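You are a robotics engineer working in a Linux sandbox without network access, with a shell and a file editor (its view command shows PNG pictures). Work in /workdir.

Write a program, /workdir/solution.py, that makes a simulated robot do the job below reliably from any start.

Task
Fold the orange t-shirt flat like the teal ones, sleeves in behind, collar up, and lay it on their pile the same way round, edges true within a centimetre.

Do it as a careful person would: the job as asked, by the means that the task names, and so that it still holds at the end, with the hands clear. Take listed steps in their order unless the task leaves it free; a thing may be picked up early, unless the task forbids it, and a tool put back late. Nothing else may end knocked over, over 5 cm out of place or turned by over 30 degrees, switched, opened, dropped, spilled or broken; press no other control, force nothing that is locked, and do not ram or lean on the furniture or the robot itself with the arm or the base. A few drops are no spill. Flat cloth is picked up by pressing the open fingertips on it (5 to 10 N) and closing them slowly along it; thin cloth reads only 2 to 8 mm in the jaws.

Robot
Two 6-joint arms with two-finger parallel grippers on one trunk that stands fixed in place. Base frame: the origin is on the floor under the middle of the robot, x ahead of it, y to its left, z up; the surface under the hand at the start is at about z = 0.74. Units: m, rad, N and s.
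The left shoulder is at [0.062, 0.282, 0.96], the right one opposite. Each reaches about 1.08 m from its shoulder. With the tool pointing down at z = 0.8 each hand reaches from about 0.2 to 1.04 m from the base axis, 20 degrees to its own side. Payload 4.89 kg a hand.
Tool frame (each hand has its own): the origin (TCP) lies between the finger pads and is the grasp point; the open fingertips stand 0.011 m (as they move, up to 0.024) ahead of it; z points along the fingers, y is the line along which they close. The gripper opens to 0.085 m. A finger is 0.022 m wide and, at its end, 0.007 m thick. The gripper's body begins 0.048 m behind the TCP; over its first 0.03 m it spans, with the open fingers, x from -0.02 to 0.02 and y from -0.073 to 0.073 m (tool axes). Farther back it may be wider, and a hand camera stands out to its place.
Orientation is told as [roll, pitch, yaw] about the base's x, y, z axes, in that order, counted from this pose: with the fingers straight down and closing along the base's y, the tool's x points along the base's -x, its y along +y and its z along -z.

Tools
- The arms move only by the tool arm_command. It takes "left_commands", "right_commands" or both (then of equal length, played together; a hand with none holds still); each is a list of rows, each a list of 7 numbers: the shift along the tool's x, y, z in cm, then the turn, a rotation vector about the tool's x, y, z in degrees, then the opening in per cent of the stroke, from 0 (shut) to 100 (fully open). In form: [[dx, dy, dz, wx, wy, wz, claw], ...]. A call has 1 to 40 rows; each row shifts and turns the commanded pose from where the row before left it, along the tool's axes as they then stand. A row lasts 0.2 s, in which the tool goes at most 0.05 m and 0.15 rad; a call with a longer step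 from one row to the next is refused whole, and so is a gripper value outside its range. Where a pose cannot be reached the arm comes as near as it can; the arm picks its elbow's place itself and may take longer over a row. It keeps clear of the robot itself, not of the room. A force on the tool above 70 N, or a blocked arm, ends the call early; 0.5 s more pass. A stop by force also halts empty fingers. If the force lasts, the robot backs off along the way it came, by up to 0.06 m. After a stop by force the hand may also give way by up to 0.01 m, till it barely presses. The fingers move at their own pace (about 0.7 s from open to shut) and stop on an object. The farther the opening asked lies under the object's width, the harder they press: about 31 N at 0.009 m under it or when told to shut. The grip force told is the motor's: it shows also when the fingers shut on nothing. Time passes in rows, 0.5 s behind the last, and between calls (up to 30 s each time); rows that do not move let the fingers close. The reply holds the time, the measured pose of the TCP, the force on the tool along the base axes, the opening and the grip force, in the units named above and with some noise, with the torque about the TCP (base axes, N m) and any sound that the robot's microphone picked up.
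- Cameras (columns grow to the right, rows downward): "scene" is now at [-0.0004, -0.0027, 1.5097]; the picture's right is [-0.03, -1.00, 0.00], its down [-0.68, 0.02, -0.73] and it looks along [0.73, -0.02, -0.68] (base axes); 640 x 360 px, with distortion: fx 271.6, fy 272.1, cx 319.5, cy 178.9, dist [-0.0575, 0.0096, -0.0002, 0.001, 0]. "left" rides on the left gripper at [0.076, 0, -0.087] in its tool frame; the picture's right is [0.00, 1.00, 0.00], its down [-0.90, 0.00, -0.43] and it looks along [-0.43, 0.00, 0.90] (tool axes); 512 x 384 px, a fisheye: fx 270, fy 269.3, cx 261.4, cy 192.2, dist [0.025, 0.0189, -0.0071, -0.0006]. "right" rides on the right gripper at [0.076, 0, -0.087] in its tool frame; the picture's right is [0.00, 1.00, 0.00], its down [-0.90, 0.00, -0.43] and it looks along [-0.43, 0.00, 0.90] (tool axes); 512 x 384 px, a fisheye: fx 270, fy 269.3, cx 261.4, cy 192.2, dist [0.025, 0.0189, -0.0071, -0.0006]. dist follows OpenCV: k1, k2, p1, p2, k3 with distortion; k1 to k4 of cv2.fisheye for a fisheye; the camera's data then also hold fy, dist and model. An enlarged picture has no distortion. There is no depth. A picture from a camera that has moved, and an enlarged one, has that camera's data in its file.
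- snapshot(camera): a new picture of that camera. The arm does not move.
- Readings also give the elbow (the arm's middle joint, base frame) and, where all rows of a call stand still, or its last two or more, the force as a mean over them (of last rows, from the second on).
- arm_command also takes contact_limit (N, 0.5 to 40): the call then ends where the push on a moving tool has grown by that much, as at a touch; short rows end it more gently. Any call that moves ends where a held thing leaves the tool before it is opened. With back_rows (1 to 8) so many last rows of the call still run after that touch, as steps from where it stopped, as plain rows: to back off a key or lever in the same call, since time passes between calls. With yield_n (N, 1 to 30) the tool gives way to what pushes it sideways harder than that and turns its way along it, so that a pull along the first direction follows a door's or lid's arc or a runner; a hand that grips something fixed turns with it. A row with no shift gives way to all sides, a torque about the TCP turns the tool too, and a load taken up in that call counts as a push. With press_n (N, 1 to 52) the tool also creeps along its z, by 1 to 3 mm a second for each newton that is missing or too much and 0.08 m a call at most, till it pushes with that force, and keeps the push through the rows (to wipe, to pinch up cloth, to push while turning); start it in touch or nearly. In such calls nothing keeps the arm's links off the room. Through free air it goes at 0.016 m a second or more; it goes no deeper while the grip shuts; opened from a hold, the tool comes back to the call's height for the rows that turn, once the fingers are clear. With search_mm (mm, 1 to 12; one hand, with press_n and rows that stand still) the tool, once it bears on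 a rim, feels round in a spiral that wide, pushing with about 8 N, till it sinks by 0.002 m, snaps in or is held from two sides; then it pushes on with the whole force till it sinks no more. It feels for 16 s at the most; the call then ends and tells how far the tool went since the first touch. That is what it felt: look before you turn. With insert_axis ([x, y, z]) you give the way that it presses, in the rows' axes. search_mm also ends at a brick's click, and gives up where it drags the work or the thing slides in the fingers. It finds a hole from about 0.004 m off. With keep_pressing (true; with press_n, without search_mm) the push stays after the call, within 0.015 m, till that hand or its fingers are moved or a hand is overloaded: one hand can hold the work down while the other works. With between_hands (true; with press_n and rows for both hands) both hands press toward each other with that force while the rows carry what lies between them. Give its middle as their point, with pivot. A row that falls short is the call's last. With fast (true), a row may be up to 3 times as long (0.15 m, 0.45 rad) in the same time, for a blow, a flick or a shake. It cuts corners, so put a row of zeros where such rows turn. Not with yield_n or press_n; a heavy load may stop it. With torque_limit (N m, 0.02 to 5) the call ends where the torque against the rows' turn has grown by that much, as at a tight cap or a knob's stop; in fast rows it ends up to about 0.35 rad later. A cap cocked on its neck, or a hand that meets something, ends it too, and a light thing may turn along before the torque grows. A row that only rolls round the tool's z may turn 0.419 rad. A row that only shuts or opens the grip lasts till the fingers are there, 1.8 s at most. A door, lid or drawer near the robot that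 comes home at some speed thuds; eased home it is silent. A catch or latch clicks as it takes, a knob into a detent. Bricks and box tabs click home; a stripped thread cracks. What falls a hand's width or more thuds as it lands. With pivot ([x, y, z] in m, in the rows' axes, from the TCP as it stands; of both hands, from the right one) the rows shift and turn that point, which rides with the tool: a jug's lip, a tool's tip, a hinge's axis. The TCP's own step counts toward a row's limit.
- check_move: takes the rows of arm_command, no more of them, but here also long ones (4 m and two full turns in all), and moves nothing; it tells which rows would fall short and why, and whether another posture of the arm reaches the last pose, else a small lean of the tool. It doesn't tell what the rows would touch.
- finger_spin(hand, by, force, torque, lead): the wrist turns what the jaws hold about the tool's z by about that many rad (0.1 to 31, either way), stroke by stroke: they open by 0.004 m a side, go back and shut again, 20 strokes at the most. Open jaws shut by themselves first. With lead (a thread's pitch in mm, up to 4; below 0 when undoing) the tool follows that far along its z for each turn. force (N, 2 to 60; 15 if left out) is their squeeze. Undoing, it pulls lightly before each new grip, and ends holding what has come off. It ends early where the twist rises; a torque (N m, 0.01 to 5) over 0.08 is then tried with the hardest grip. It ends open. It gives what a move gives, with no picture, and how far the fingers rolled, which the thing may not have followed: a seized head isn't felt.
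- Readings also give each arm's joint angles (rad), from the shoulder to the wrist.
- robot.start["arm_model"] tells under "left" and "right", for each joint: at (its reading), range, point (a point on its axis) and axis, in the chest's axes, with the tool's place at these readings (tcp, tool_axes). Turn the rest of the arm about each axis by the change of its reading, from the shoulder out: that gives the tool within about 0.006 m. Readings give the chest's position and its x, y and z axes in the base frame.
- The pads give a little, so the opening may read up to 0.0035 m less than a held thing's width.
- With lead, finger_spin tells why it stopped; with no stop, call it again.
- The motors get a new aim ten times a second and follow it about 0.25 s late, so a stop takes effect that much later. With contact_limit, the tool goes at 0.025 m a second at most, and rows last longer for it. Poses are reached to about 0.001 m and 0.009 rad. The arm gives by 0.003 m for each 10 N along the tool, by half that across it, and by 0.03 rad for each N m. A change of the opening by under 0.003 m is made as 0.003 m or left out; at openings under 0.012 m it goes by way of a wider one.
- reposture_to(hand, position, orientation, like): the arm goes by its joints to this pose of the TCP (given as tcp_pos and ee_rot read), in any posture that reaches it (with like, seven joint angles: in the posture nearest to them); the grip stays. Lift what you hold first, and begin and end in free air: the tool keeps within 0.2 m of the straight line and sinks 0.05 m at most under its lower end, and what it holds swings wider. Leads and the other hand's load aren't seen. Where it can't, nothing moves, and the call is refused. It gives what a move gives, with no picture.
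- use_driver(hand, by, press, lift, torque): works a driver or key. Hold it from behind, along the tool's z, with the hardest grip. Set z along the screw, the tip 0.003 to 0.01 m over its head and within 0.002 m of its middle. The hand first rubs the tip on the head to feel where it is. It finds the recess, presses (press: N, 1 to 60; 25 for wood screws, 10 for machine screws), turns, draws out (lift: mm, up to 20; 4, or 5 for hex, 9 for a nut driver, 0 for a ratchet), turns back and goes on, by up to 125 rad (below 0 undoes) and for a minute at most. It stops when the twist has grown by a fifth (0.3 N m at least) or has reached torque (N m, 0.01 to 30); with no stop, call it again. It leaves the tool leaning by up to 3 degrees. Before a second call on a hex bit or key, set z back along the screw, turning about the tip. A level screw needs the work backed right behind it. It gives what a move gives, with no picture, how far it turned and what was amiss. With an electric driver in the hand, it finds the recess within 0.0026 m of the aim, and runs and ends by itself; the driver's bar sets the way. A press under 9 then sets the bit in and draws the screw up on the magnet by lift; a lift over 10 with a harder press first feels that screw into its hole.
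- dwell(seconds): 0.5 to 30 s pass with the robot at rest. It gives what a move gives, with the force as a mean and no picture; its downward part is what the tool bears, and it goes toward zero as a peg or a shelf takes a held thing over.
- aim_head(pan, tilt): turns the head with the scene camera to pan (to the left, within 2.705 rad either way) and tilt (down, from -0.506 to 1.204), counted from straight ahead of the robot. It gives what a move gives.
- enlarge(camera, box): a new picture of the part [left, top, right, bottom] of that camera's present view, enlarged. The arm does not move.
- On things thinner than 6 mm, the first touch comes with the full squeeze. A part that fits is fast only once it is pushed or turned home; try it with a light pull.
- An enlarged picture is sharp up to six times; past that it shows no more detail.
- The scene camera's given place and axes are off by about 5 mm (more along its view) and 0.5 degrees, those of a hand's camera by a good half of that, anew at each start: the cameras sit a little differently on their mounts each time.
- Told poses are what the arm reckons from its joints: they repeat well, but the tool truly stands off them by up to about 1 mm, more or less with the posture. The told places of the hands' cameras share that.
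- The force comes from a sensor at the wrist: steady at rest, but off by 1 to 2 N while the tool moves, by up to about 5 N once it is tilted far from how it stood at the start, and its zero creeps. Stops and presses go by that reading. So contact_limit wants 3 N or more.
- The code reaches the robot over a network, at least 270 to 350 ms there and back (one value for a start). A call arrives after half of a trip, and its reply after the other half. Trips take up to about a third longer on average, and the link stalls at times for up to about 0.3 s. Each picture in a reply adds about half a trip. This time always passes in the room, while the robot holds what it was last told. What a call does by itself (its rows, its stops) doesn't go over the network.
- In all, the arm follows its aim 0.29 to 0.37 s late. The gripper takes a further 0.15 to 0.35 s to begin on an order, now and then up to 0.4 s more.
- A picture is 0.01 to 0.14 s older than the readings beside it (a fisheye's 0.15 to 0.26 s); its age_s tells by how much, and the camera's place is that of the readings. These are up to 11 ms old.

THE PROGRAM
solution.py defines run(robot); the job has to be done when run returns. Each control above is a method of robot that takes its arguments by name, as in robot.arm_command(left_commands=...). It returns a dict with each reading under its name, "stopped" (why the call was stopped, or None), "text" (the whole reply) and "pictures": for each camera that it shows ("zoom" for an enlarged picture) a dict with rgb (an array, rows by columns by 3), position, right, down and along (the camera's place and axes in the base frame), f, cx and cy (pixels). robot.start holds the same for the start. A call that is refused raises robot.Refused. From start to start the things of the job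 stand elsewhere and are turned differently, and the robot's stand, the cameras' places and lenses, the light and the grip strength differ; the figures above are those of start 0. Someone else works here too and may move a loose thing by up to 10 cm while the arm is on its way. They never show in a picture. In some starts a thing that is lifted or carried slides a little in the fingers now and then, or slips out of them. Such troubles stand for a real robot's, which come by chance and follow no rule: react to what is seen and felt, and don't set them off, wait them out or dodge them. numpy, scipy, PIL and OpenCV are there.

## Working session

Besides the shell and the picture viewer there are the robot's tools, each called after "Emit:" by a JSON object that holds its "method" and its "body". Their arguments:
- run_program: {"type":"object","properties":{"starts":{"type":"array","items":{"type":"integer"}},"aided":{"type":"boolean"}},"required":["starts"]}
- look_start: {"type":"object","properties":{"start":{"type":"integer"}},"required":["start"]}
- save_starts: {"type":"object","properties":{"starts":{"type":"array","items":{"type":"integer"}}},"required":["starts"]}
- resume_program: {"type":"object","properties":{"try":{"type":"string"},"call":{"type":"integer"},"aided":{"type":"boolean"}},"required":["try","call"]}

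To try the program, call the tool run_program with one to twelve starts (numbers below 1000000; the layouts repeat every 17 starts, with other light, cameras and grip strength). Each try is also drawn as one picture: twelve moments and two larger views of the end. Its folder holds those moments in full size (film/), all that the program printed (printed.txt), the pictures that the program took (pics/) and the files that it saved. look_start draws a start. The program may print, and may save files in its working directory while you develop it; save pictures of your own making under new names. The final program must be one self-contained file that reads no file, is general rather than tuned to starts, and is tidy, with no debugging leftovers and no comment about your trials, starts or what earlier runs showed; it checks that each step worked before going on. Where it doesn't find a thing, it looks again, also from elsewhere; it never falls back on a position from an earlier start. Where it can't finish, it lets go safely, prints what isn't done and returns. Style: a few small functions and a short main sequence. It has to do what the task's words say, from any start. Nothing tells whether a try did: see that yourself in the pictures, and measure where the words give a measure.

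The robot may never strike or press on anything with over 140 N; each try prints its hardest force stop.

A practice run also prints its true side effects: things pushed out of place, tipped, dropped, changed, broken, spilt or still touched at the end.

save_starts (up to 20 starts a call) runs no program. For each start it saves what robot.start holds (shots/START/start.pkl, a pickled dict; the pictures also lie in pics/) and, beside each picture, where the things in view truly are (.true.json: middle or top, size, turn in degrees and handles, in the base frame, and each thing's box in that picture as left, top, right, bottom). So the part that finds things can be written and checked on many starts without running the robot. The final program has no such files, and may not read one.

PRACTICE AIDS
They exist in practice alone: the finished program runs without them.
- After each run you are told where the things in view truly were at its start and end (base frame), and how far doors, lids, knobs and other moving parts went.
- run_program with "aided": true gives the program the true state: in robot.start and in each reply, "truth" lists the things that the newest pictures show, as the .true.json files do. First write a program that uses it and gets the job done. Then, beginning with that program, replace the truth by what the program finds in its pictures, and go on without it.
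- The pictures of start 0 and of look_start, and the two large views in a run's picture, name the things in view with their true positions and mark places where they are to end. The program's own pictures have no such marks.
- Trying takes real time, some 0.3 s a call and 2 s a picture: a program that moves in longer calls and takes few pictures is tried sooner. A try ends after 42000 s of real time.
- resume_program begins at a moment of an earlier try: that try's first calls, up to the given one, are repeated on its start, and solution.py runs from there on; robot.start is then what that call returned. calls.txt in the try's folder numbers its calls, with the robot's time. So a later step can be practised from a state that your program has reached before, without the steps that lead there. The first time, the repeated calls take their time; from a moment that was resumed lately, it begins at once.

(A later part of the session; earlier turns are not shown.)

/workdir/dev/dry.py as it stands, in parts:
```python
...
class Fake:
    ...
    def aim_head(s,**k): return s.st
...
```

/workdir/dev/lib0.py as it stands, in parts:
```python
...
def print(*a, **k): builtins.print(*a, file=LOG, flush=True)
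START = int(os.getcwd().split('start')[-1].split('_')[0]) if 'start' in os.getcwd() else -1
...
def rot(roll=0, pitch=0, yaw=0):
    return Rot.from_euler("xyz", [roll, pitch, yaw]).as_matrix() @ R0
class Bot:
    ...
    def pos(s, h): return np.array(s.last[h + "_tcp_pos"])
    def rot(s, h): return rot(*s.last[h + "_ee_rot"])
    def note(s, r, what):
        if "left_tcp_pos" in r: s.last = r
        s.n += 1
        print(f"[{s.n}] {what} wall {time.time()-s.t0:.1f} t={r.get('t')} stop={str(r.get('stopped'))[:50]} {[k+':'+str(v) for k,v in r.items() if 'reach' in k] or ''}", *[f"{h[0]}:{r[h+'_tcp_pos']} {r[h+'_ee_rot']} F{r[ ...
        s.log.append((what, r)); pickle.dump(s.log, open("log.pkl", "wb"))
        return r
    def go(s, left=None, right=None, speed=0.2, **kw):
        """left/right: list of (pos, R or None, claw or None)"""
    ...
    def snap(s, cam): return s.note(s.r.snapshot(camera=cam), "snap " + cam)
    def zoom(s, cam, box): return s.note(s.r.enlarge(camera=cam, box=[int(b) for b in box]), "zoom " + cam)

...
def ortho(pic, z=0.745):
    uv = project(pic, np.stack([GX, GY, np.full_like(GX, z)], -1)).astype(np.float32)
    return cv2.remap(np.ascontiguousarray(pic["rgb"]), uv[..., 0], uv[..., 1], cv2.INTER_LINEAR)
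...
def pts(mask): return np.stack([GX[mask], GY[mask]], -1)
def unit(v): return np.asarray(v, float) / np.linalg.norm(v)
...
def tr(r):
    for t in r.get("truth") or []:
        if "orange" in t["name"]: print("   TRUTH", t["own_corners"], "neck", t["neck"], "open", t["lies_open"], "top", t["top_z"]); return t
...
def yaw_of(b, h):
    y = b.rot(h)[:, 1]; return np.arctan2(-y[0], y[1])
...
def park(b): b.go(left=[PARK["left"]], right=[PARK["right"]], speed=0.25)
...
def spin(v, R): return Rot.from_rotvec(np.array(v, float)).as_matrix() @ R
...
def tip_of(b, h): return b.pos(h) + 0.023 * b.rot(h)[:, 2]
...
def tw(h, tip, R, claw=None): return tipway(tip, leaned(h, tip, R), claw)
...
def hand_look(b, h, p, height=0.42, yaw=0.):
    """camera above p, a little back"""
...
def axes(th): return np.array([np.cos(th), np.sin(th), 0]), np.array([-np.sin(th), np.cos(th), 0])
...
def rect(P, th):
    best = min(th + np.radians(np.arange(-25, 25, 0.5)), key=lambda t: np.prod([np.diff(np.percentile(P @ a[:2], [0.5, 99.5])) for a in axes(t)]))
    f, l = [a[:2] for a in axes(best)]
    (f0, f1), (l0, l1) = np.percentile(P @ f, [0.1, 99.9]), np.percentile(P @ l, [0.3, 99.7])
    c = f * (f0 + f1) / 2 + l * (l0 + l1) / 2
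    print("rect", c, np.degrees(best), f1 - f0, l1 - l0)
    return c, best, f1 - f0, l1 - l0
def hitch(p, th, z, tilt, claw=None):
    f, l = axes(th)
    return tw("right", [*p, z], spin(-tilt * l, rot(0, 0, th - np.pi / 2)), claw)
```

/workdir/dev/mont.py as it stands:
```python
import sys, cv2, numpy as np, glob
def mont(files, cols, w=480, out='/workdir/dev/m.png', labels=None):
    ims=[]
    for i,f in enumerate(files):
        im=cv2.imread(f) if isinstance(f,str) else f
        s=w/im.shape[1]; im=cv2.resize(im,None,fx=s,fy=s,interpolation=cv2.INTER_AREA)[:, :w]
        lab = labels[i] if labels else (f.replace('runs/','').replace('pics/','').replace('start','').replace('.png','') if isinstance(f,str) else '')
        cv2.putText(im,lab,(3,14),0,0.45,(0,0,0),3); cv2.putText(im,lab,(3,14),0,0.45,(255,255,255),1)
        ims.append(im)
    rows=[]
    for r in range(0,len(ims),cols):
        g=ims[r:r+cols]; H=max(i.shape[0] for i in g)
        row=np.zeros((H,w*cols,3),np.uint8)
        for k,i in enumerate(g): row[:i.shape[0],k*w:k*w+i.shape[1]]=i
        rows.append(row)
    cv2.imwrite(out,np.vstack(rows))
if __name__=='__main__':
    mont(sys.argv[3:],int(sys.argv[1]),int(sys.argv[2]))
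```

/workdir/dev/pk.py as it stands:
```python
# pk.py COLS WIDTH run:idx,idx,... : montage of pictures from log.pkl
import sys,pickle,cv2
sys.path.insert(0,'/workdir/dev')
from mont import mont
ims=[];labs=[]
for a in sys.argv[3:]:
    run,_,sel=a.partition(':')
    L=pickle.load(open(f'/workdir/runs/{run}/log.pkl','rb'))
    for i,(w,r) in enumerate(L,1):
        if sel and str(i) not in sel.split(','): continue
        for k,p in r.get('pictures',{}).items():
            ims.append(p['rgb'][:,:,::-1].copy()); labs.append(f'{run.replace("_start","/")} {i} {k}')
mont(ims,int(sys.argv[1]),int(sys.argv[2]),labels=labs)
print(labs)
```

View /workdir/dev/m.png

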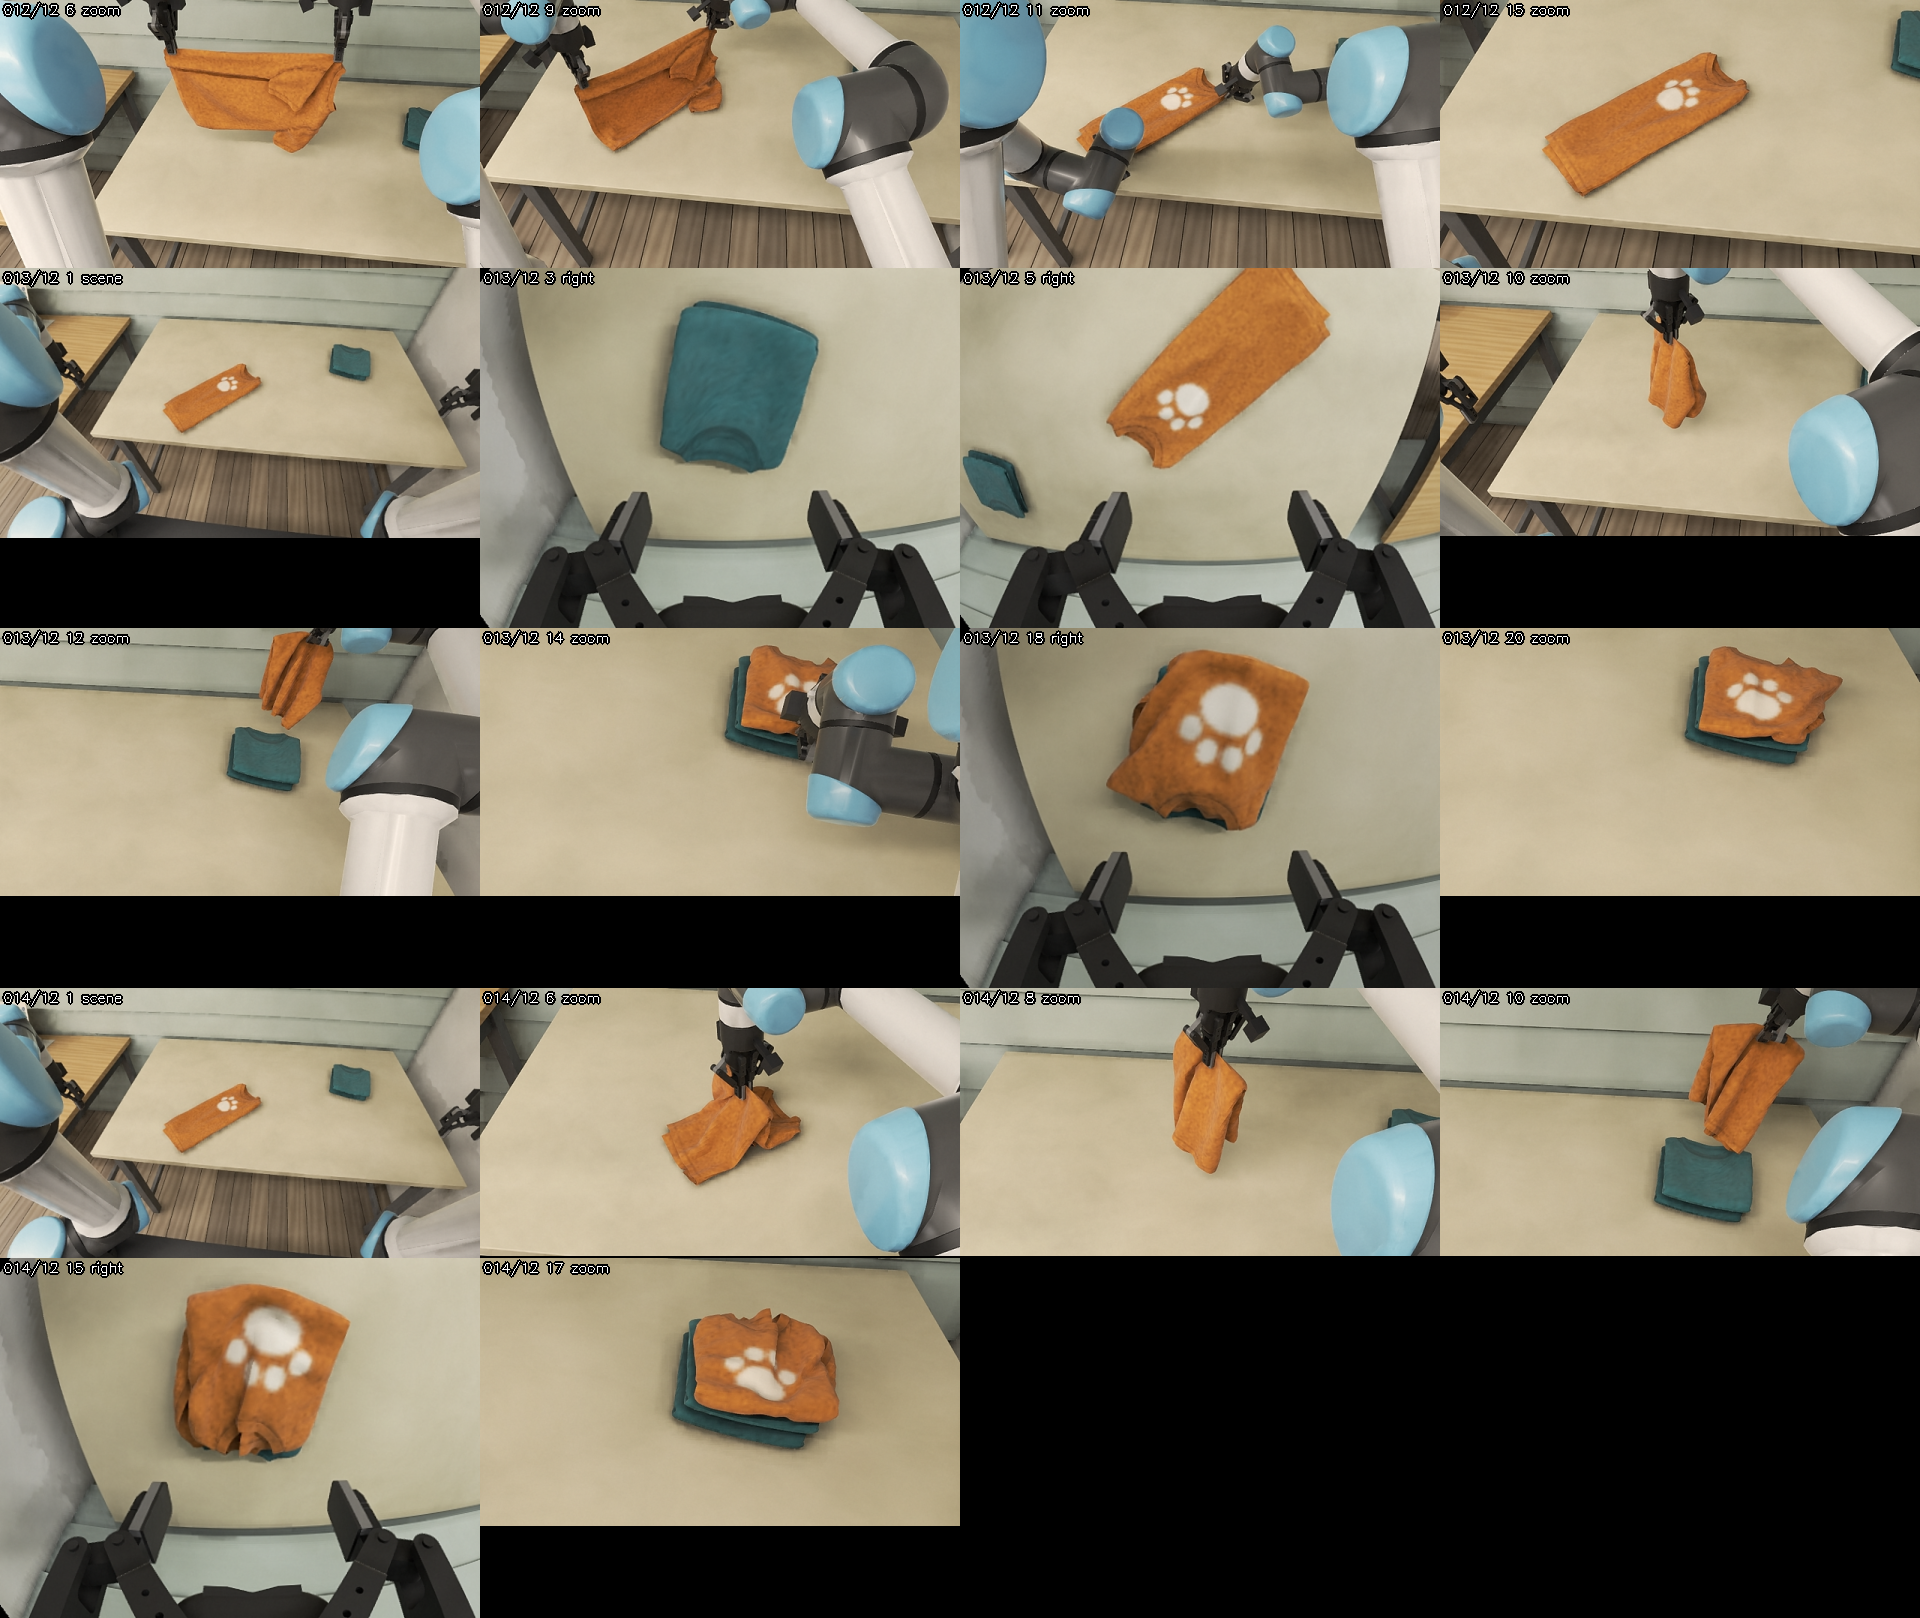

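```bash
cd /workdir; python3 dev/pk.py 4 480 015_start12; cat runs/015_start12/printed.txt | tail -30; cat runs/015_start12/calls.txt | tail -32 | cut -c1-150
```

```text
['015/12 5 zoom', '015/12 7 zoom', '015/12 13 right', '015/12 17 right', '015/12 19 zoom', '015/12 21 zoom', '015/12 26 right', '015/12 28 zoom']
53 141.9 s enlarge
54 143.9 s arm_command
55 145.6 s arm_command
56 149.0 s arm_command
57 153.9 s arm_command
58 155.6 s arm_command
59 164.1 s arm_command
60 167.0 s arm_command
61 167.3 s enlarge
62 172.3 s arm_command
63 172.6 s enlarge
64 176.3 s arm_command
65 178.2 s arm_command
66 180.1 s arm_command
67 183.6 s arm_command
68 186.2 s arm_command
69 186.5 s snapshot
70 189.4 s arm_command
71 192.0 s arm_command
72 193.9 s arm_command
73 194.2 s snapshot
74 200.1 s arm_command
75 200.4 s enlarge
76 203.3 s arm_command
77 203.6 s enlarge
78 208.5 s arm_command
79 210.0 s arm_command
80 211.9 s arm_command
81 215.7 s arm_command
82 216.0 s snapshot
83 219.5 s arm_command
84 219.8 s enlarge
```

View /workdir/dev/m.png

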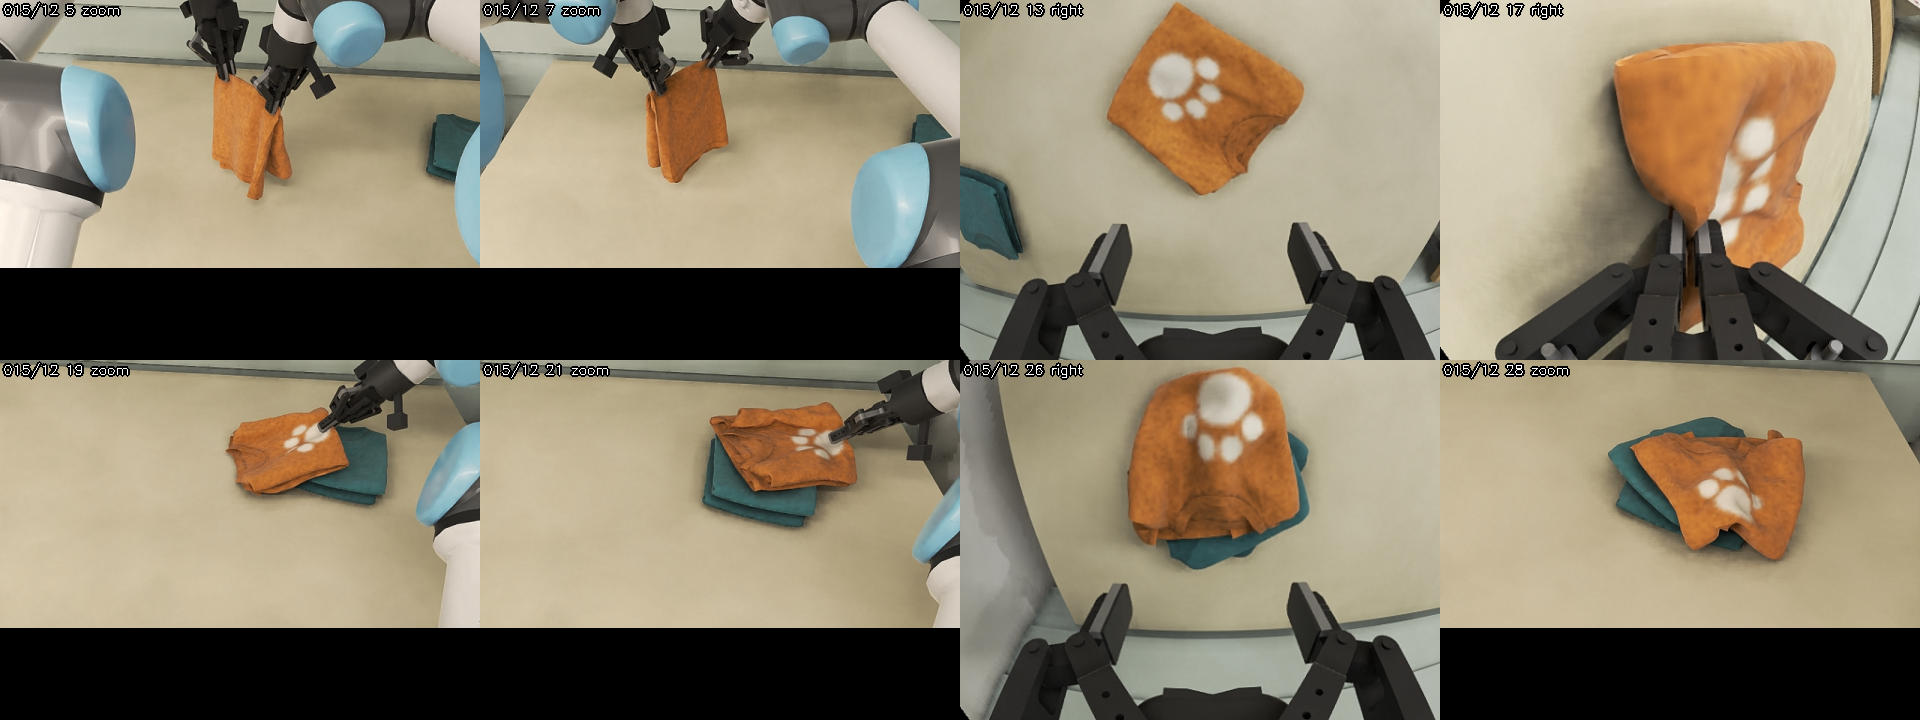

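```bash
cd /workdir; cat > dev/e14.py <<'E'
RUN = int(os.path.basename(os.getcwd())[:3]) if 'runs' in os.getcwd() else int(os.environ.get('RUN', 16))
def run(robot):
    builtins.print(os.getcwd())
    b = Bot(robot); V = RUN - 16
    pc, pth = np.array([0.943, -0.437]), np.radians(-13)
    th = yaw_of(b, "right") + np.pi / 2; print("th", th)
    p = tip_of(b, "right")[:2]; f = axes(th)[0][:2]; fp = axes(pth)[0][:2]
    if V in (0, 1):
        T = (0.0, 0.75)[V]
        b.go(right=[hitch(p, th, 0.77, 0.75), hitch(p + 0.07 * f, th, 0.86, (0.75 + T) / 2), hitch(p + 0.15 * f, th, 0.94, T), hitch(p + 0.16 * f, th, 1.01, T)], speed=0.15)
        b.zoom("scene", [220, 30, 420, 180])
        b.go(right=[hitch(pc + 0.115 * fp, pth, 1.01, T)], speed=0.2)
        b.zoom("scene", [350, 20, 550, 170])
        b.go(right=[hitch(pc + 0.11 * fp, pth, 0.965, T), hitch(pc + 0.01 * fp, pth, 0.885, max(T, 0.4)), hitch(pc - 0.085 * fp, pth, 0.803, 0.75)], speed=0.12)
    else:
        A = 0.11
        axle = p + 0.135 * f; goal = pc + 0.06 * fp
        t1 = np.arctan2(*(axle - goal)[::-1]); f1 = axes(t1)[0][:2]
        way = [hitch(p, th, 0.77, 0.75)]
        for k in (0.33, 0.66, 1):
            t = th + k * (t1 - th); q = axle + 0.08 * k * unit(goal - axle)
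            way.append(hitch(q - 0.135 * axes(t)[0][:2], t, 0.77, 0.6))
        way += [hitch(goal + 0.2 * f1, t1, 0.83, 0.6), hitch(goal + 0.08 * f1, t1, 0.88, 0.5), hitch(goal - (A - 0.03) * f1, t1, 0.90, 0.4)]
        b.go(right=way, speed=0.12)
        b.zoom("scene", [350, 50, 550, 200])
        way = []
        for k in np.arange(1, 7) / 6:
            t = t1 + k * (pth - t1)
            way.append(hitch(goal + 0.03 * (1 - k) * f1 - A * axes(t)[0][:2], t, 0.90, 0.4))
        b.go(right=way, speed=0.1)
        b.zoom("scene", [350, 50, 550, 200])
        b.go(right=[hitch(pc - 0.085 * fp, pth, 0.803, 0.75)], speed=0.12)
    b.go(right=[(None, None, 25)])
    b.go(right=[hitch(pc - 0.135 * fp, pth, 0.82, 0.75), hitch(pc - 0.16 * fp, pth, 0.9, 0.6)])
    hand_look(b, "right", pc, 0.33)
    b.go(right=[([0.6, -0.62, 1.0], rot(), 100)], speed=0.25)
    tr(b.zoom("scene", [380, 80, 530, 180]))
E
cat dev/lib0.py dev/e14.py > solution.py
python3 - <<'E'
import pickle
L=pickle.load(open('/workdir/runs/015_start12/log.pkl','rb'))
pickle.dump(L[:19][:17]+[x for x in L if 'zoom' in x[0]][:1],open('/tmp/l.pkl','wb'))
E
for r in 16 17 18; do RUN=$r python3 dev/dry.py /tmp/l.pkl; done; tail -5 /tmp/log.txt | cut -c1-220
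```

```text
/tmp
/tmp
/tmp
[7] go5 wall 0.0 t=193.9 stop=None  l:[0.4473, 0.5984, 1.0011] [0.002, -0.006, 0.005] F[-0.3, 0.4, -0.8] w0.0853 r:[0.7744, -0.3981, 0.919] [0.6, 0.0, -1.798] F[-0.4, 2.1, 2.6] w0.0039
[8] go14 wall 0.0 t=193.9 stop=None  l:[0.4473, 0.5984, 1.0011] [0.002, -0.006, 0.005] F[-0.3, 0.4, -0.8] w0.0853 r:[0.9374, -0.437, 0.9998] [0.0, -0.12, -0.0] F[-0.4, 2.1, 2.6] w0.0039
[9] snap right wall 0.0 t=None stop=None 
[10] go8 wall 0.1 t=193.9 stop=None  l:[0.4473, 0.5984, 1.0011] [0.002, -0.006, 0.005] F[-0.3, 0.4, -0.8] w0.0853 r:[0.6, -0.62, 1.0] [0.0, 0.0, 0.0] F[-0.4, 2.1, 2.6] w0.0039
[11] zoom scene wall 0.1 t=None stop=None 
```

Emit:
{"method": "resume_program", "body": {"try": "015_start12", "call": 72, "aided": true}}

```text
start 12: the program ran to its end; ended at 218 s after 11 calls; force stops 0; side effects: none; picture: runs/016_start12/film.png
truly, at the start (base frame, m): orange t-shirt middle [0.85, -0.078, 0.766], its own corners (two of the hem, then the upper outer ends) [[0.865, -0.09, 0.741], [0.849, -0.025, 0.741], [0.839, 0.016, 0.745], [0.892, -0.168, 0.741]], the middle of its top edge [0.883, 0.032, 0.741], 24% lying open
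truly, at the end (base frame, m): orange t-shirt middle [0.941, -0.432, 0.798], its own corners (two of the hem, then the upper outer ends) [[1.036, -0.447, 0.798], [1.016, -0.476, 0.785], [1.013, -0.459, 0.812], [0.992, -0.462, 0.81]], the middle of its top edge [1.031, -0.45, 0.808], 25% lying open
/workdir/runs/016_start12
```

```bash
cd /workdir; ls runs | tail -3
```

```text
014_start12
015_start12
016_start12
```

```bash
cd /workdir; ls runs | tail -3; cut -c1-100 runs/016_start12/log.txt; python3 dev/pk.py 4 480 016_start12
```

```text
014_start12
015_start12
016_start12
th 0.9339181383880594
[1] go13 wall 187.3 t=197.5 stop=None  l:[0.4475, 0.5984, 1.0011] [0.002, -0.005, 0.006] F[-0.1, 0.3
[2] zoom scene wall 204.9 t=None stop=None 
[3] go17 wall 443.2 t=202.5 stop=None  l:[0.4477, 0.5984, 1.0011] [0.002, -0.005, 0.006] F[-0.1, -0.
[4] zoom scene wall 460.4 t=None stop=None 
[5] go14 wall 565.0 t=206.7 stop=None  l:[0.4475, 0.5984, 1.0011] [0.002, -0.005, 0.006] F[0.0, 0.7,
[6] go1 wall 597.2 t=208.3 stop=None  l:[0.4475, 0.5985, 1.0011] [0.002, -0.005, 0.006] F[-0.1, 0.7,
[7] go5 wall 631.5 t=210.2 stop=None  l:[0.4475, 0.5985, 1.0011] [0.002, -0.005, 0.006] F[-0.1, 0.1,
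[8] go14 wall 640.2 t=214.1 stop=None  l:[0.4475, 0.5986, 1.001] [0.002, -0.005, 0.006] F[-0.3, 0.3,
[9] snap right wall 642.3 t=None stop=None 
[10] go8 wall 649.5 t=217.1 stop=None  l:[0.4476, 0.5983, 1.0011] [0.002, -0.005, 0.006] F[-0.1, 0.4
[11] zoom scene wall 651.0 t=None stop=None 
   TRUTH [[1.036, -0.447, 0.798], [1.016, -0.476, 0.785], [1.013, -0.459, 0.812], [0.992, -0.462, 0.
['016/12 2 zoom', '016/12 4 zoom', '016/12 9 right', '016/12 11 zoom']
```

View /workdir/dev/m.png

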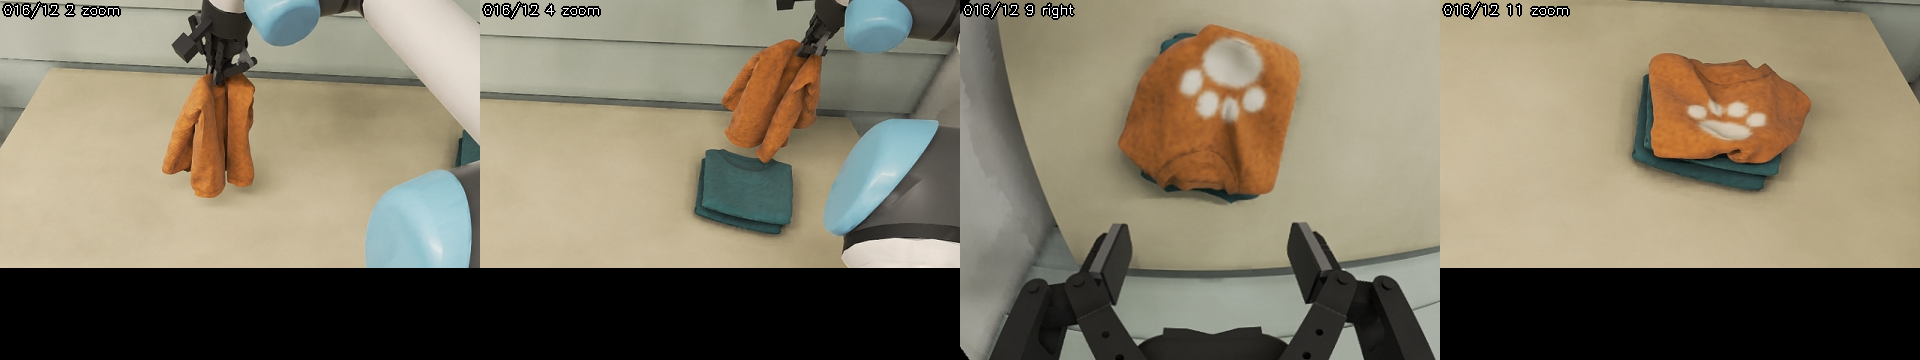

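Emit:
{"method": "resume_program", "body": {"try": "015_start12", "call": 72, "aided": true}}

```text
start 12: the program ran to its end; ended at 220 s after 11 calls; force stops 0; side effects: none; picture: runs/017_start12/film.png
truly, at the start (base frame, m): orange t-shirt middle [0.85, -0.078, 0.766], its own corners (two of the hem, then the upper outer ends) [[0.865, -0.09, 0.741], [0.849, -0.025, 0.741], [0.839, 0.016, 0.745], [0.892, -0.168, 0.741]], the middle of its top edge [0.883, 0.032, 0.741], 24% lying open
truly, at the end (base frame, m): orange t-shirt middle [0.941, -0.432, 0.799], its own corners (two of the hem, then the upper outer ends) [[1.039, -0.453, 0.804], [1.017, -0.484, 0.787], [1.01, -0.457, 0.816], [0.988, -0.471, 0.809]], the middle of its top edge [1.03, -0.456, 0.813], 25% lying open
/workdir/runs/017_start12
```

Emit:
{"method": "resume_program", "body": {"try": "015_start12", "call": 72, "aided": true}}

```text
start 12: the program ran to its end; ended at 221 s after 11 calls; force stops 0; side effects: none; picture: runs/018_start12/film.png
truly, at the start (base frame, m): orange t-shirt middle [0.85, -0.078, 0.766], its own corners (two of the hem, then the upper outer ends) [[0.865, -0.09, 0.741], [0.849, -0.025, 0.741], [0.839, 0.016, 0.745], [0.892, -0.168, 0.741]], the middle of its top edge [0.883, 0.032, 0.741], 24% lying open
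truly, at the end (base frame, m): orange t-shirt middle [0.904, -0.443, 0.798], its own corners (two of the hem, then the upper outer ends) [[0.992, -0.414, 0.79], [0.967, -0.555, 0.742], [0.966, -0.457, 0.797], [0.96, -0.483, 0.799]], the middle of its top edge [0.995, -0.456, 0.793], 21% lying open
/workdir/runs/018_start12
```

```bash
cd /workdir; python3 dev/pk.py 4 480 017_start12 018_start12
```

```text
['017/12 2 zoom', '017/12 4 zoom', '017/12 9 right', '017/12 11 zoom', '018/12 2 zoom', '018/12 4 zoom', '018/12 9 right', '018/12 11 zoom']
```

View /workdir/dev/m.png

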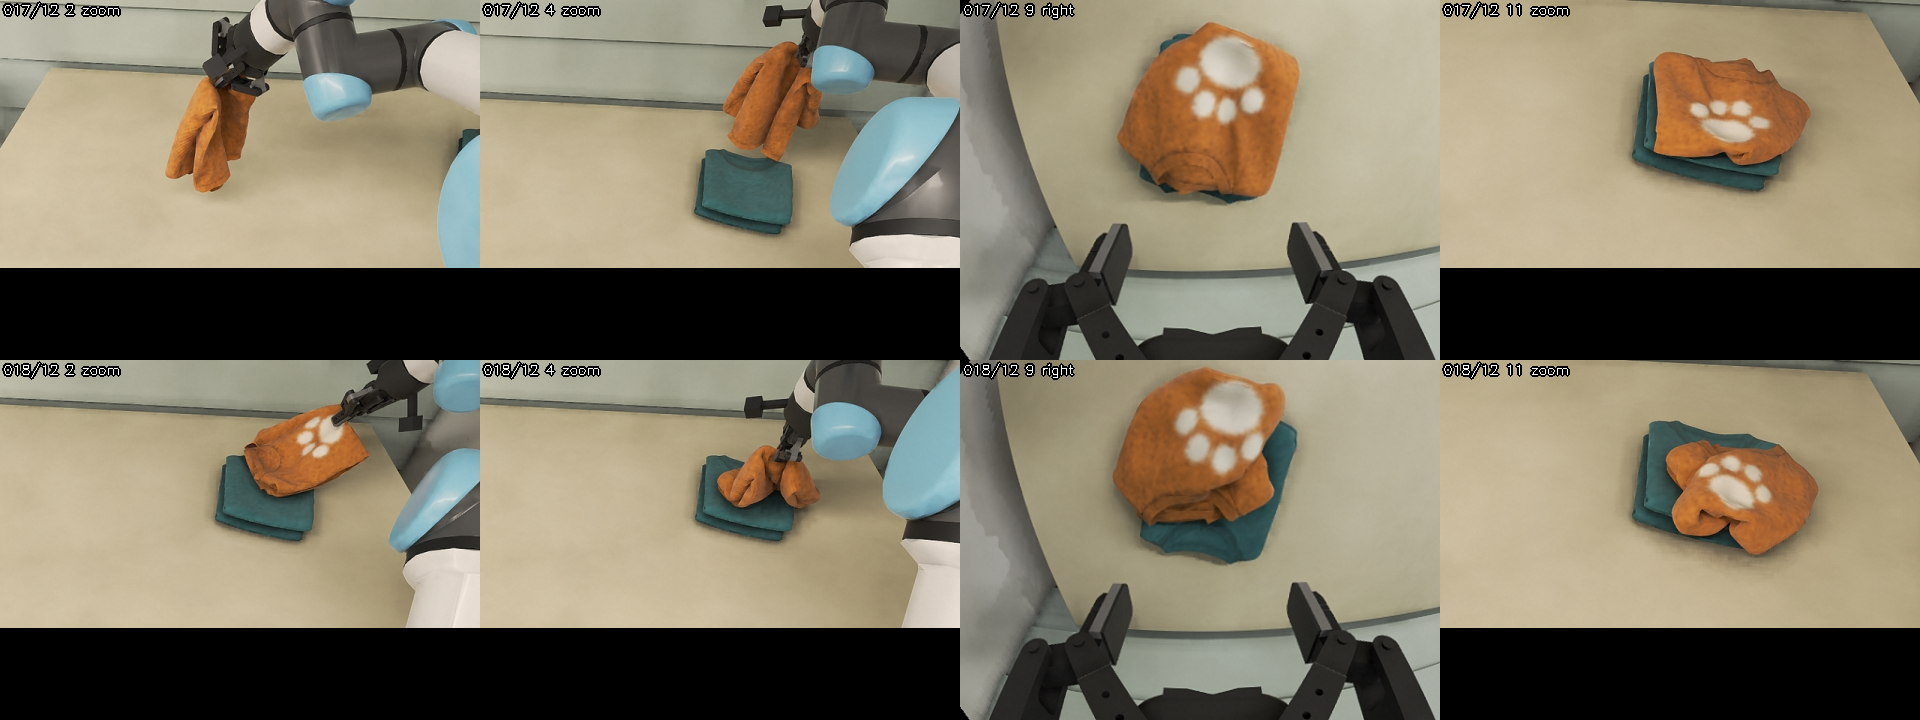

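```bash
cd /workdir; python3 - <<'E'
import pickle,json,numpy as np
s=pickle.load(open('shots/12/start.pkl','rb'))
m=s['arm_model']['left']
print(json.dumps(m)[:1500])
for k in range(17):
    T=json.load(open(f'shots/{k}/pics/000_scene.true.json'))
    T=T if isinstance(T,list) else T.get('things',T)
    te=[t for t in T if 'teal' in t['name']]; o=[t for t in T if 'orange' in t['name']]
    if k==0: print(te,o)
    if not te: print(k,'-'); continue
    t=max(te,key=lambda t:t['centre'][2]); c=np.array(t['centre'][:2]); th=np.radians(t['yaw']+90)
    f=np.array([np.cos(th),np.sin(th)]); l=np.array([-f[1],f[0]]); B=np.array([0.06,0.42])
    d=lambda p:np.linalg.norm(p-B).round(2)
    print(k,c,round(np.degrees(th)),'nearL',d(c-.1*f+.085*l),'midL',d(c+.085*l),'farL',d(c+.115*f+.085*l), 'heap',o[0].get('centre') if o else None)
E
```

```text
{"at": [0.14259, -0.02269, 0.0, 1.69768, 1.67587, 1.57062, 0.14259], "range": [[-2.96706, 2.96706], [-1.65806, 1.95477], [0.0, 0.0], [0.03491, 2.86234], [-1.15192, 4.76475], [-2.96706, 2.96706], [-3.05433, 3.05433]], "point": [[0.06, 0.42, 0.0], [0.0404, 0.2834, 0.0], [0.0404, 0.2834, 0.0], [0.0495, 0.4144, 0.4249], [0.4354, 0.359, 0.3841], [0.4173, 0.2333, 0.3841], [0.5164, 0.2191, 0.2842]], "axis": [[0.0, 0.0, -1.0], [0.1422, 0.9898, 0.0], [0.0, 0.0, 0.0], [0.1422, 0.9898, 0.0], [-0.1422, -0.9898, 0.0], [0.9898, -0.1422, 0.0009], [-0.0009, 0.0003, 1.0]], "slides": [false, false, false, false, false, false, false], "tcp": [0.5165, 0.219, 0.1421], "tool_axes": [[-1.0, 0.0, -0.0009], [0.0, 1.0, -0.0003], [0.0009, -0.0003, -1.0]]}
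[{'name': 'folded teal t-shirt', 'centre': [0.834, -0.398, 0.771], 'size': [0.189, 0.229, 0.021], 'yaw': -72.0, 'tilt': 0, 'foot_top_z': [0.761, 0.782], 'box': [379, 156, 440, 195]}, {'name': 'folded teal t-shirt', 'centre': [0.832, -0.391, 0.75], 'size': [0.189, 0.229, 0.021], 'yaw': -75.0, 'tilt': 0, 'foot_top_z': [0.738, 0.762], 'box': [378, 167, 438, 200]}] [{'name': 'orange t-shirt', 'centre': [0.793, -0.017, 0.766], 'corners': [[0.748, -0.106, 0.771], [0.91, -0.085, 0.747], [0.804, 0.098, 0.748], [0.677, -0.005, 0.745]], 'top_z': 0.813, 'own_corners': [[0.812, -0.019, 0.741], [0.767, 0.03, 0.741], [0.738, 0.061, 0.745], [0.873, -0.075, 0.741]], 'lies_open': 0.24, 'neck': [0.769, 0.096, 0.741], 'box': [282, 164, 340, 208]}]
0 [ 0.834 -0.398] 18 nearL 1.01 midL 1.05 farL 1.11 heap [0.793, -0.017, 0.766]
1 [ 0.966 -0.341] -27 nearL 1.07 midL 1.17 farL 1.28 heap [0.775, 0.002, 0.766]
2 [ 0.794 -0.349] -26 nearL 0.94 midL 1.04 farL 1.15 heap [0.781, -0.048, 0.766]
3 [ 0.778 -0.332] -1 nearL 0.91 midL 0.98 farL 1.07 heap [0.77, 0.046, 0.766]
4 [ 0.733 -0.247] -4 nearL 0.82 midL 0.89 farL 0.99 heap [0.802, -0.035, 0.766]
5 -
6 -
7 [ 0.831 -0.569] 7 nearL 1.13 midL 1.18 farL 1.25 heap [0.836, -0.104, 0.766]
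8 -
9 [ 0.791 -0.217] -32 nearL 0.86 midL 0.96 farL 1.07 heap [0.771, 0.213, 0.766]
10 [ 0.72  -0.494] 3 nearL 1.0 midL 1.06 farL 1.13 heap [0.765, -0.087, 0.766]
11 [ 0.83 -0.51] -3 nearL 1.08 midL 1.15 farL 1.23 heap [0.848, -0.148, 0.766]
12 -
13 -
14 [ 0.834 -0.106] -7 nearL 0.81 midL 0.9 farL 1.01 heap [0.834, 0.243, 0.766]
15 [ 0.831 -0.273] 8 nearL 0.91 midL 0.97 farL 1.06 heap [0.82, 0.064, 0.766]
16 [ 0.802 -0.43 ] -29 nearL 1.01 midL 1.1 farL 1.21 heap [0.77, -0.011, 0.766]
```

```bash
cd /workdir; cat > dev/e15.py <<'E'
def teal(rgb):
    f = cv2.GaussianBlur(rgb, (0, 0), 1).astype(np.float32) + 8
    m = ((f[..., 1] > 1.45 * f[..., 0]) & (f[..., 2] > 1.3 * f[..., 0]) & (f[..., 2] < 1.3 * f[..., 1]) & (f[..., 0] < 100)).astype(np.uint8)
    m = cv2.morphologyEx(m, cv2.MORPH_OPEN, np.ones((5, 5), np.uint8))
    n, lab, st, _ = cv2.connectedComponentsWithStats(m)
    return lab == 1 + np.argmax(st[1:, 4])
def ttr(r):
    print("   TEAL", [(t["centre"], t["yaw"], t["tilt"]) for t in r.get("truth") or [] if "teal" in t["name"]])
def look_pile(b, c):
    pic = hand_look(b, "right", c, 0.33); ttr(b.log[-1][1])
    P = pts(teal(ortho(pic, 0.775)))
    return min([rect(P, np.radians(t)) for t in (-20, 15)], key=lambda r: r[2] * r[3])
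def run(robot):
    builtins.print(os.getcwd())
    b = Bot(robot)
    park(b); b.note(robot.aim_head(pan=0.1, tilt=0.85), "head")
    r = b.snap("scene"); ttr(r)
    c = pts(teal(ortho(r["pictures"]["scene"], 0.775))).mean(0)
    c, th, L, W = look_pile(b, c)
    f, l = axes(th); C = np.array([*c, 0.])
    if START in (0, 1, 7, 12):
        F = {0: 10, 1: 30, 7: 20, 12: 20}[START]
        R = rot(0, 0, th)
        b.go(right=[tw("right", C + [0, 0, 0.84], R, 100), tw("right", C + [0, 0, 0.79], R)])
        b.go(right=[tw("right", C + [0, 0, 0.75], R)], contact_limit=4, speed=0.03)
        b.go(right=[(None, None, None)] * 3, press_n=F)
        for k in range(3):
            b.go(right=[(b.pos("right") - 0.04 * f, None, None)], press_n=F, speed=0.05); ttr(b.snap("scene"))
        b.go(right=[(b.pos("right") + [0, 0, 0.1], None, None)])
        c = c - 0.12 * f[:2]
    else:
        def pusher(C, t, d, z):
            f, l = axes(t)
            return tw("right", C - d * l + [0, 0, z], spin(0.3 * f, rot(0, 0, t + np.pi / 2)), 100)
        b.go(right=[pusher(C, th, 0.135, 0.86), pusher(C, th, 0.135, 0.765)])
        b.go(right=[pusher(C, th, 0.10, 0.765)], speed=0.06)
        rad = {2: 0.1, 10: 0.15, 11: 0.05, 16: 0.15}[START]; I = C - rad * f
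        for k in range(3):
            way = [pusher(I + rad * axes(th + a)[0], th + a, 0.10, 0.765) for a in 0.3 * k + np.array([0.1, 0.2, 0.3])]
            b.go(right=way, speed=0.06); ttr(b.snap("scene"))
        c = (I + rad * axes(th + 0.9)[0])[:2]; print("expect", c, np.degrees(th + 0.9))
        b.go(right=[pusher(np.array([*c, 0]), th + 0.9, 0.14, 0.765), pusher(np.array([*c, 0]), th + 0.9, 0.14, 0.9)])
    hand_look(b, "right", c, 0.33); ttr(b.log[-1][1])
E
cat dev/lib0.py dev/e15.py > solution.py; python3 - <<'E'
import os,sys,pickle,cv2,numpy as np
os.chdir('/tmp'); sys.path.insert(0,'/workdir')
import solution as S
for k in range(17):
    s=pickle.load(open(f'/workdir/shots/{k}/start.pkl','rb'))
    P=S.pts(S.teal(S.ortho(s['pictures']['scene'],0.775))); print(k,len(P),P.mean(0).round(3))
E
```

```text
0 4556 [ 0.763 -0.393]
1 5711 [ 0.921 -0.326]
2 6005 [ 0.751 -0.326]
3 5159 [ 0.73  -0.312]
4 7488 [ 0.704 -0.245]
5 6011 [ 0.878 -0.39 ]
6 884 [ 0.851 -0.332]
7 6416 [ 0.787 -0.571]
8 7394 [ 0.766 -0.384]
9 7582 [ 0.752 -0.19 ]
10 5719 [ 0.666 -0.478]
11 7471 [ 0.799 -0.507]
12 1201 [ 0.866 -0.38 ]
13 9477 [ 0.878 -0.505]
14 4698 [ 0.767 -0.094]
15 6585 [ 0.791 -0.271]
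16 3624 [ 0.724 -0.407]
```

Emit:
{"method": "run_program", "body": {"starts": [0,1,7,12,2,10,11,16], "aided": true}}

```text
start 0: the program ran to its end; ended at 24 s after 17 calls; force stops 0; side effects: teal tees was pushed out of place; picture: runs/019_start0/film.png
truly, at the start (base frame, m): orange t-shirt middle [0.793, -0.017, 0.766], its own corners (two of the hem, then the upper outer ends) [[0.812, -0.019, 0.741], [0.767, 0.03, 0.741], [0.738, 0.061, 0.745], [0.873, -0.075, 0.741]], the middle of its top edge [0.769, 0.096, 0.741], 24% lying open; folded teal t-shirt middle [0.834, -0.398, 0.771], turned -72.0 degrees; folded teal t-shirt middle [0.832, -0.391, 0.75], turned -75.0 degrees
truly, at the end (base frame, m): orange t-shirt middle [0.793, -0.017, 0.766], its own corners (two of the hem, then the upper outer ends) [[0.812, -0.019, 0.741], [0.767, 0.03, 0.741], [0.738, 0.061, 0.745], [0.873, -0.075, 0.741]], the middle of its top edge [0.769, 0.096, 0.741], 24% lying open; folded teal t-shirt middle [0.724, -0.435, 0.771], turned -72.0 degrees; folded teal t-shirt middle [0.722, -0.429, 0.75], turned -75.0 degrees
/workdir/runs/019_start0

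start 1: the program ran to its end; ended at 27 s after 17 calls; force stops 0; side effects: teal tees was pushed out of place; picture: runs/019_start1/film.png
truly, at the start (base frame, m): orange t-shirt middle [0.775, 0.002, 0.766], its own corners (two of the hem, then the upper outer ends) [[0.789, -0.011, 0.741], [0.778, 0.055, 0.741], [0.771, 0.097, 0.745], [0.809, -0.091, 0.741]], the middle of its top edge [0.817, 0.109, 0.741], 24% lying open; folded teal t-shirt middle [0.966, -0.341, 0.771], turned -117.0 degrees; folded teal t-shirt middle [0.964, -0.333, 0.75], turned -120.0 degrees
truly, at the end (base frame, m): orange t-shirt middle [0.775, 0.002, 0.766], its own corners (two of the hem, then the upper outer ends) [[0.789, -0.011, 0.741], [0.778, 0.055, 0.741], [0.771, 0.097, 0.745], [0.809, -0.091, 0.741]], the middle of its top edge [0.817, 0.109, 0.741], 24% lying open; folded teal t-shirt middle [0.864, -0.29, 0.771], turned -117.0 degrees; folded teal t-shirt middle [0.863, -0.282, 0.75], turned -120.0 degrees
/workdir/runs/019_start1

start 7: the program ran to its end; ended at 24 s after 17 calls; force stops 0; side effects: teal tees was pushed out of place; picture: runs/019_start7/film.png
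truly, at the start (base frame, m): orange t-shirt middle [0.836, -0.104, 0.766], its own corners (two of the hem, then the upper outer ends) [[0.852, -0.112, 0.741], [0.825, -0.051, 0.741], [0.807, -0.013, 0.745], [0.893, -0.184, 0.741]], the middle of its top edge [0.848, 0.011, 0.741], 24% lying open; folded teal t-shirt middle [0.831, -0.569, 0.771], turned -83.0 degrees; folded teal t-shirt middle [0.831, -0.562, 0.75], turned -86.0 degrees
truly, at the end (base frame, m): orange t-shirt middle [0.836, -0.104, 0.766], its own corners (two of the hem, then the upper outer ends) [[0.852, -0.112, 0.741], [0.825, -0.051, 0.741], [0.807, -0.013, 0.745], [0.893, -0.184, 0.741]], the middle of its top edge [0.848, 0.011, 0.741], 24% lying open; folded teal t-shirt middle [0.716, -0.585, 0.771], turned -83.0 degrees; folded teal t-shirt middle [0.716, -0.578, 0.75], turned -86.0 degrees
/workdir/runs/019_start7

start 12: the program ran to its end; ended at 24 s after 17 calls; force stops 0; side effects: teal tees was pushed out of place; picture: runs/019_start12/film.png
truly, at the start (base frame, m): orange t-shirt middle [0.85, -0.078, 0.766], its own corners (two of the hem, then the upper outer ends) [[0.865, -0.09, 0.741], [0.849, -0.025, 0.741], [0.839, 0.016, 0.745], [0.892, -0.168, 0.741]], the middle of its top edge [0.883, 0.032, 0.741], 24% lying open
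truly, at the end (base frame, m): orange t-shirt middle [0.85, -0.078, 0.766], its own corners (two of the hem, then the upper outer ends) [[0.865, -0.09, 0.741], [0.849, -0.025, 0.741], [0.839, 0.016, 0.745], [0.892, -0.168, 0.741]], the middle of its top edge [0.883, 0.032, 0.741], 24% lying open; folded teal t-shirt middle [0.856, -0.405, 0.771], turned -103.0 degrees; folded teal t-shirt middle [0.854, -0.404, 0.75], turned -106.0 degrees
/workdir/runs/019_start12

start 2: the program ran to its end; ended at 28 s after 16 calls; force stops 0; side effects: none; picture: runs/019_start2/film.png
truly, at the start (base frame, m): orange t-shirt middle [0.781, -0.048, 0.766], its own corners (two of the hem, then the upper outer ends) [[0.795, -0.061, 0.741], [0.786, 0.005, 0.741], [0.781, 0.047, 0.745], [0.813, -0.142, 0.741]], the middle of its top edge [0.826, 0.058, 0.741], 24% lying open; folded teal t-shirt middle [0.794, -0.349, 0.771], turned -116.0 degrees; folded teal t-shirt middle [0.793, -0.34, 0.75], turned -119.0 degrees
truly, at the end (base frame, m): orange t-shirt middle [0.781, -0.048, 0.766], its own corners (two of the hem, then the upper outer ends) [[0.795, -0.061, 0.741], [0.786, 0.005, 0.741], [0.781, 0.047, 0.745], [0.813, -0.143, 0.741]], the middle of its top edge [0.826, 0.058, 0.741], 23% lying open; folded teal t-shirt middle [0.788, -0.265, 0.771], turned -63.0 degrees; folded teal t-shirt middle [0.803, -0.298, 0.75], turned -94.0 degrees
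/workdir/runs/019_start2

start 10: the program ran to its end; ended at 29 s after 16 calls; force stops 0; side effects: teal tees was pushed out of place; teal tees was pushed out of place; picture: runs/019_start10/film.png
truly, at the start (base frame, m): orange t-shirt middle [0.765, -0.087, 0.766], its own corners (two of the hem, then the upper outer ends) [[0.78, -0.098, 0.741], [0.765, -0.033, 0.741], [0.755, 0.008, 0.745], [0.806, -0.176, 0.741]], the middle of its top edge [0.799, 0.024, 0.741], 24% lying open; folded teal t-shirt middle [0.72, -0.494, 0.771], turned -87.0 degrees; folded teal t-shirt middle [0.72, -0.489, 0.75], turned -89.0 degrees
truly, at the end (base frame, m): orange t-shirt middle [0.765, -0.087, 0.766], its own corners (two of the hem, then the upper outer ends) [[0.78, -0.098, 0.741], [0.765, -0.033, 0.741], [0.755, 0.008, 0.745], [0.806, -0.176, 0.741]], the middle of its top edge [0.799, 0.024, 0.741], 24% lying open; folded teal t-shirt middle [0.654, -0.378, 0.771], turned -34.0 degrees; folded teal t-shirt middle [0.701, -0.433, 0.75], turned -67.0 degrees
/workdir/runs/019_start10

start 11: the program ran to its end; ended at 29 s after 16 calls; force stops 0; side effects: teal tees was pushed out of place; picture: runs/019_start11/film.png
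truly, at the start (base frame, m): orange t-shirt middle [0.848, -0.148, 0.766], its own corners (two of the hem, then the upper outer ends) [[0.863, -0.16, 0.741], [0.85, -0.094, 0.741], [0.842, -0.053, 0.745], [0.886, -0.239, 0.741]], the middle of its top edge [0.887, -0.039, 0.741], 24% lying open; folded teal t-shirt middle [0.83, -0.51, 0.771], turned -93.0 degrees; folded teal t-shirt middle [0.828, -0.51, 0.75], turned -95.0 degrees
truly, at the end (base frame, m): orange t-shirt middle [0.848, -0.148, 0.766], its own corners (two of the hem, then the upper outer ends) [[0.863, -0.16, 0.741], [0.85, -0.094, 0.741], [0.842, -0.053, 0.745], [0.886, -0.239, 0.741]], the middle of its top edge [0.887, -0.039, 0.741], 24% lying open; folded teal t-shirt middle [0.807, -0.473, 0.771], turned -40.0 degrees; folded teal t-shirt middle [0.828, -0.481, 0.75], turned -82.0 degrees
/workdir/runs/019_start11

start 16: the program ran to its end; ended at 29 s after 16 calls; force stops 0; side effects: teal tees was pushed out of place; picture: runs/019_start16/film.png
truly, at the start (base frame, m): orange t-shirt middle [0.77, -0.011, 0.766], its own corners (two of the hem, then the upper outer ends) [[0.788, -0.012, 0.741], [0.739, 0.033, 0.741], [0.708, 0.062, 0.745], [0.854, -0.062, 0.741]], the middle of its top edge [0.736, 0.1, 0.741], 24% lying open; folded teal t-shirt middle [0.802, -0.43, 0.771], turned -119.0 degrees; folded teal t-shirt middle [0.801, -0.421, 0.75], turned -122.0 degrees
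truly, at the end (base frame, m): orange t-shirt middle [0.77, -0.011, 0.766], its own corners (two of the hem, then the upper outer ends) [[0.788, -0.012, 0.741], [0.739, 0.033, 0.741], [0.708, 0.062, 0.745], [0.854, -0.062, 0.741]], the middle of its top edge [0.736, 0.1, 0.741], 24% lying open; folded teal t-shirt middle [0.805, -0.299, 0.771], turned -66.0 degrees; folded teal t-shirt middle [0.819, -0.34, 0.75], turned -90.0 degrees
/workdir/runs/019_start16
```

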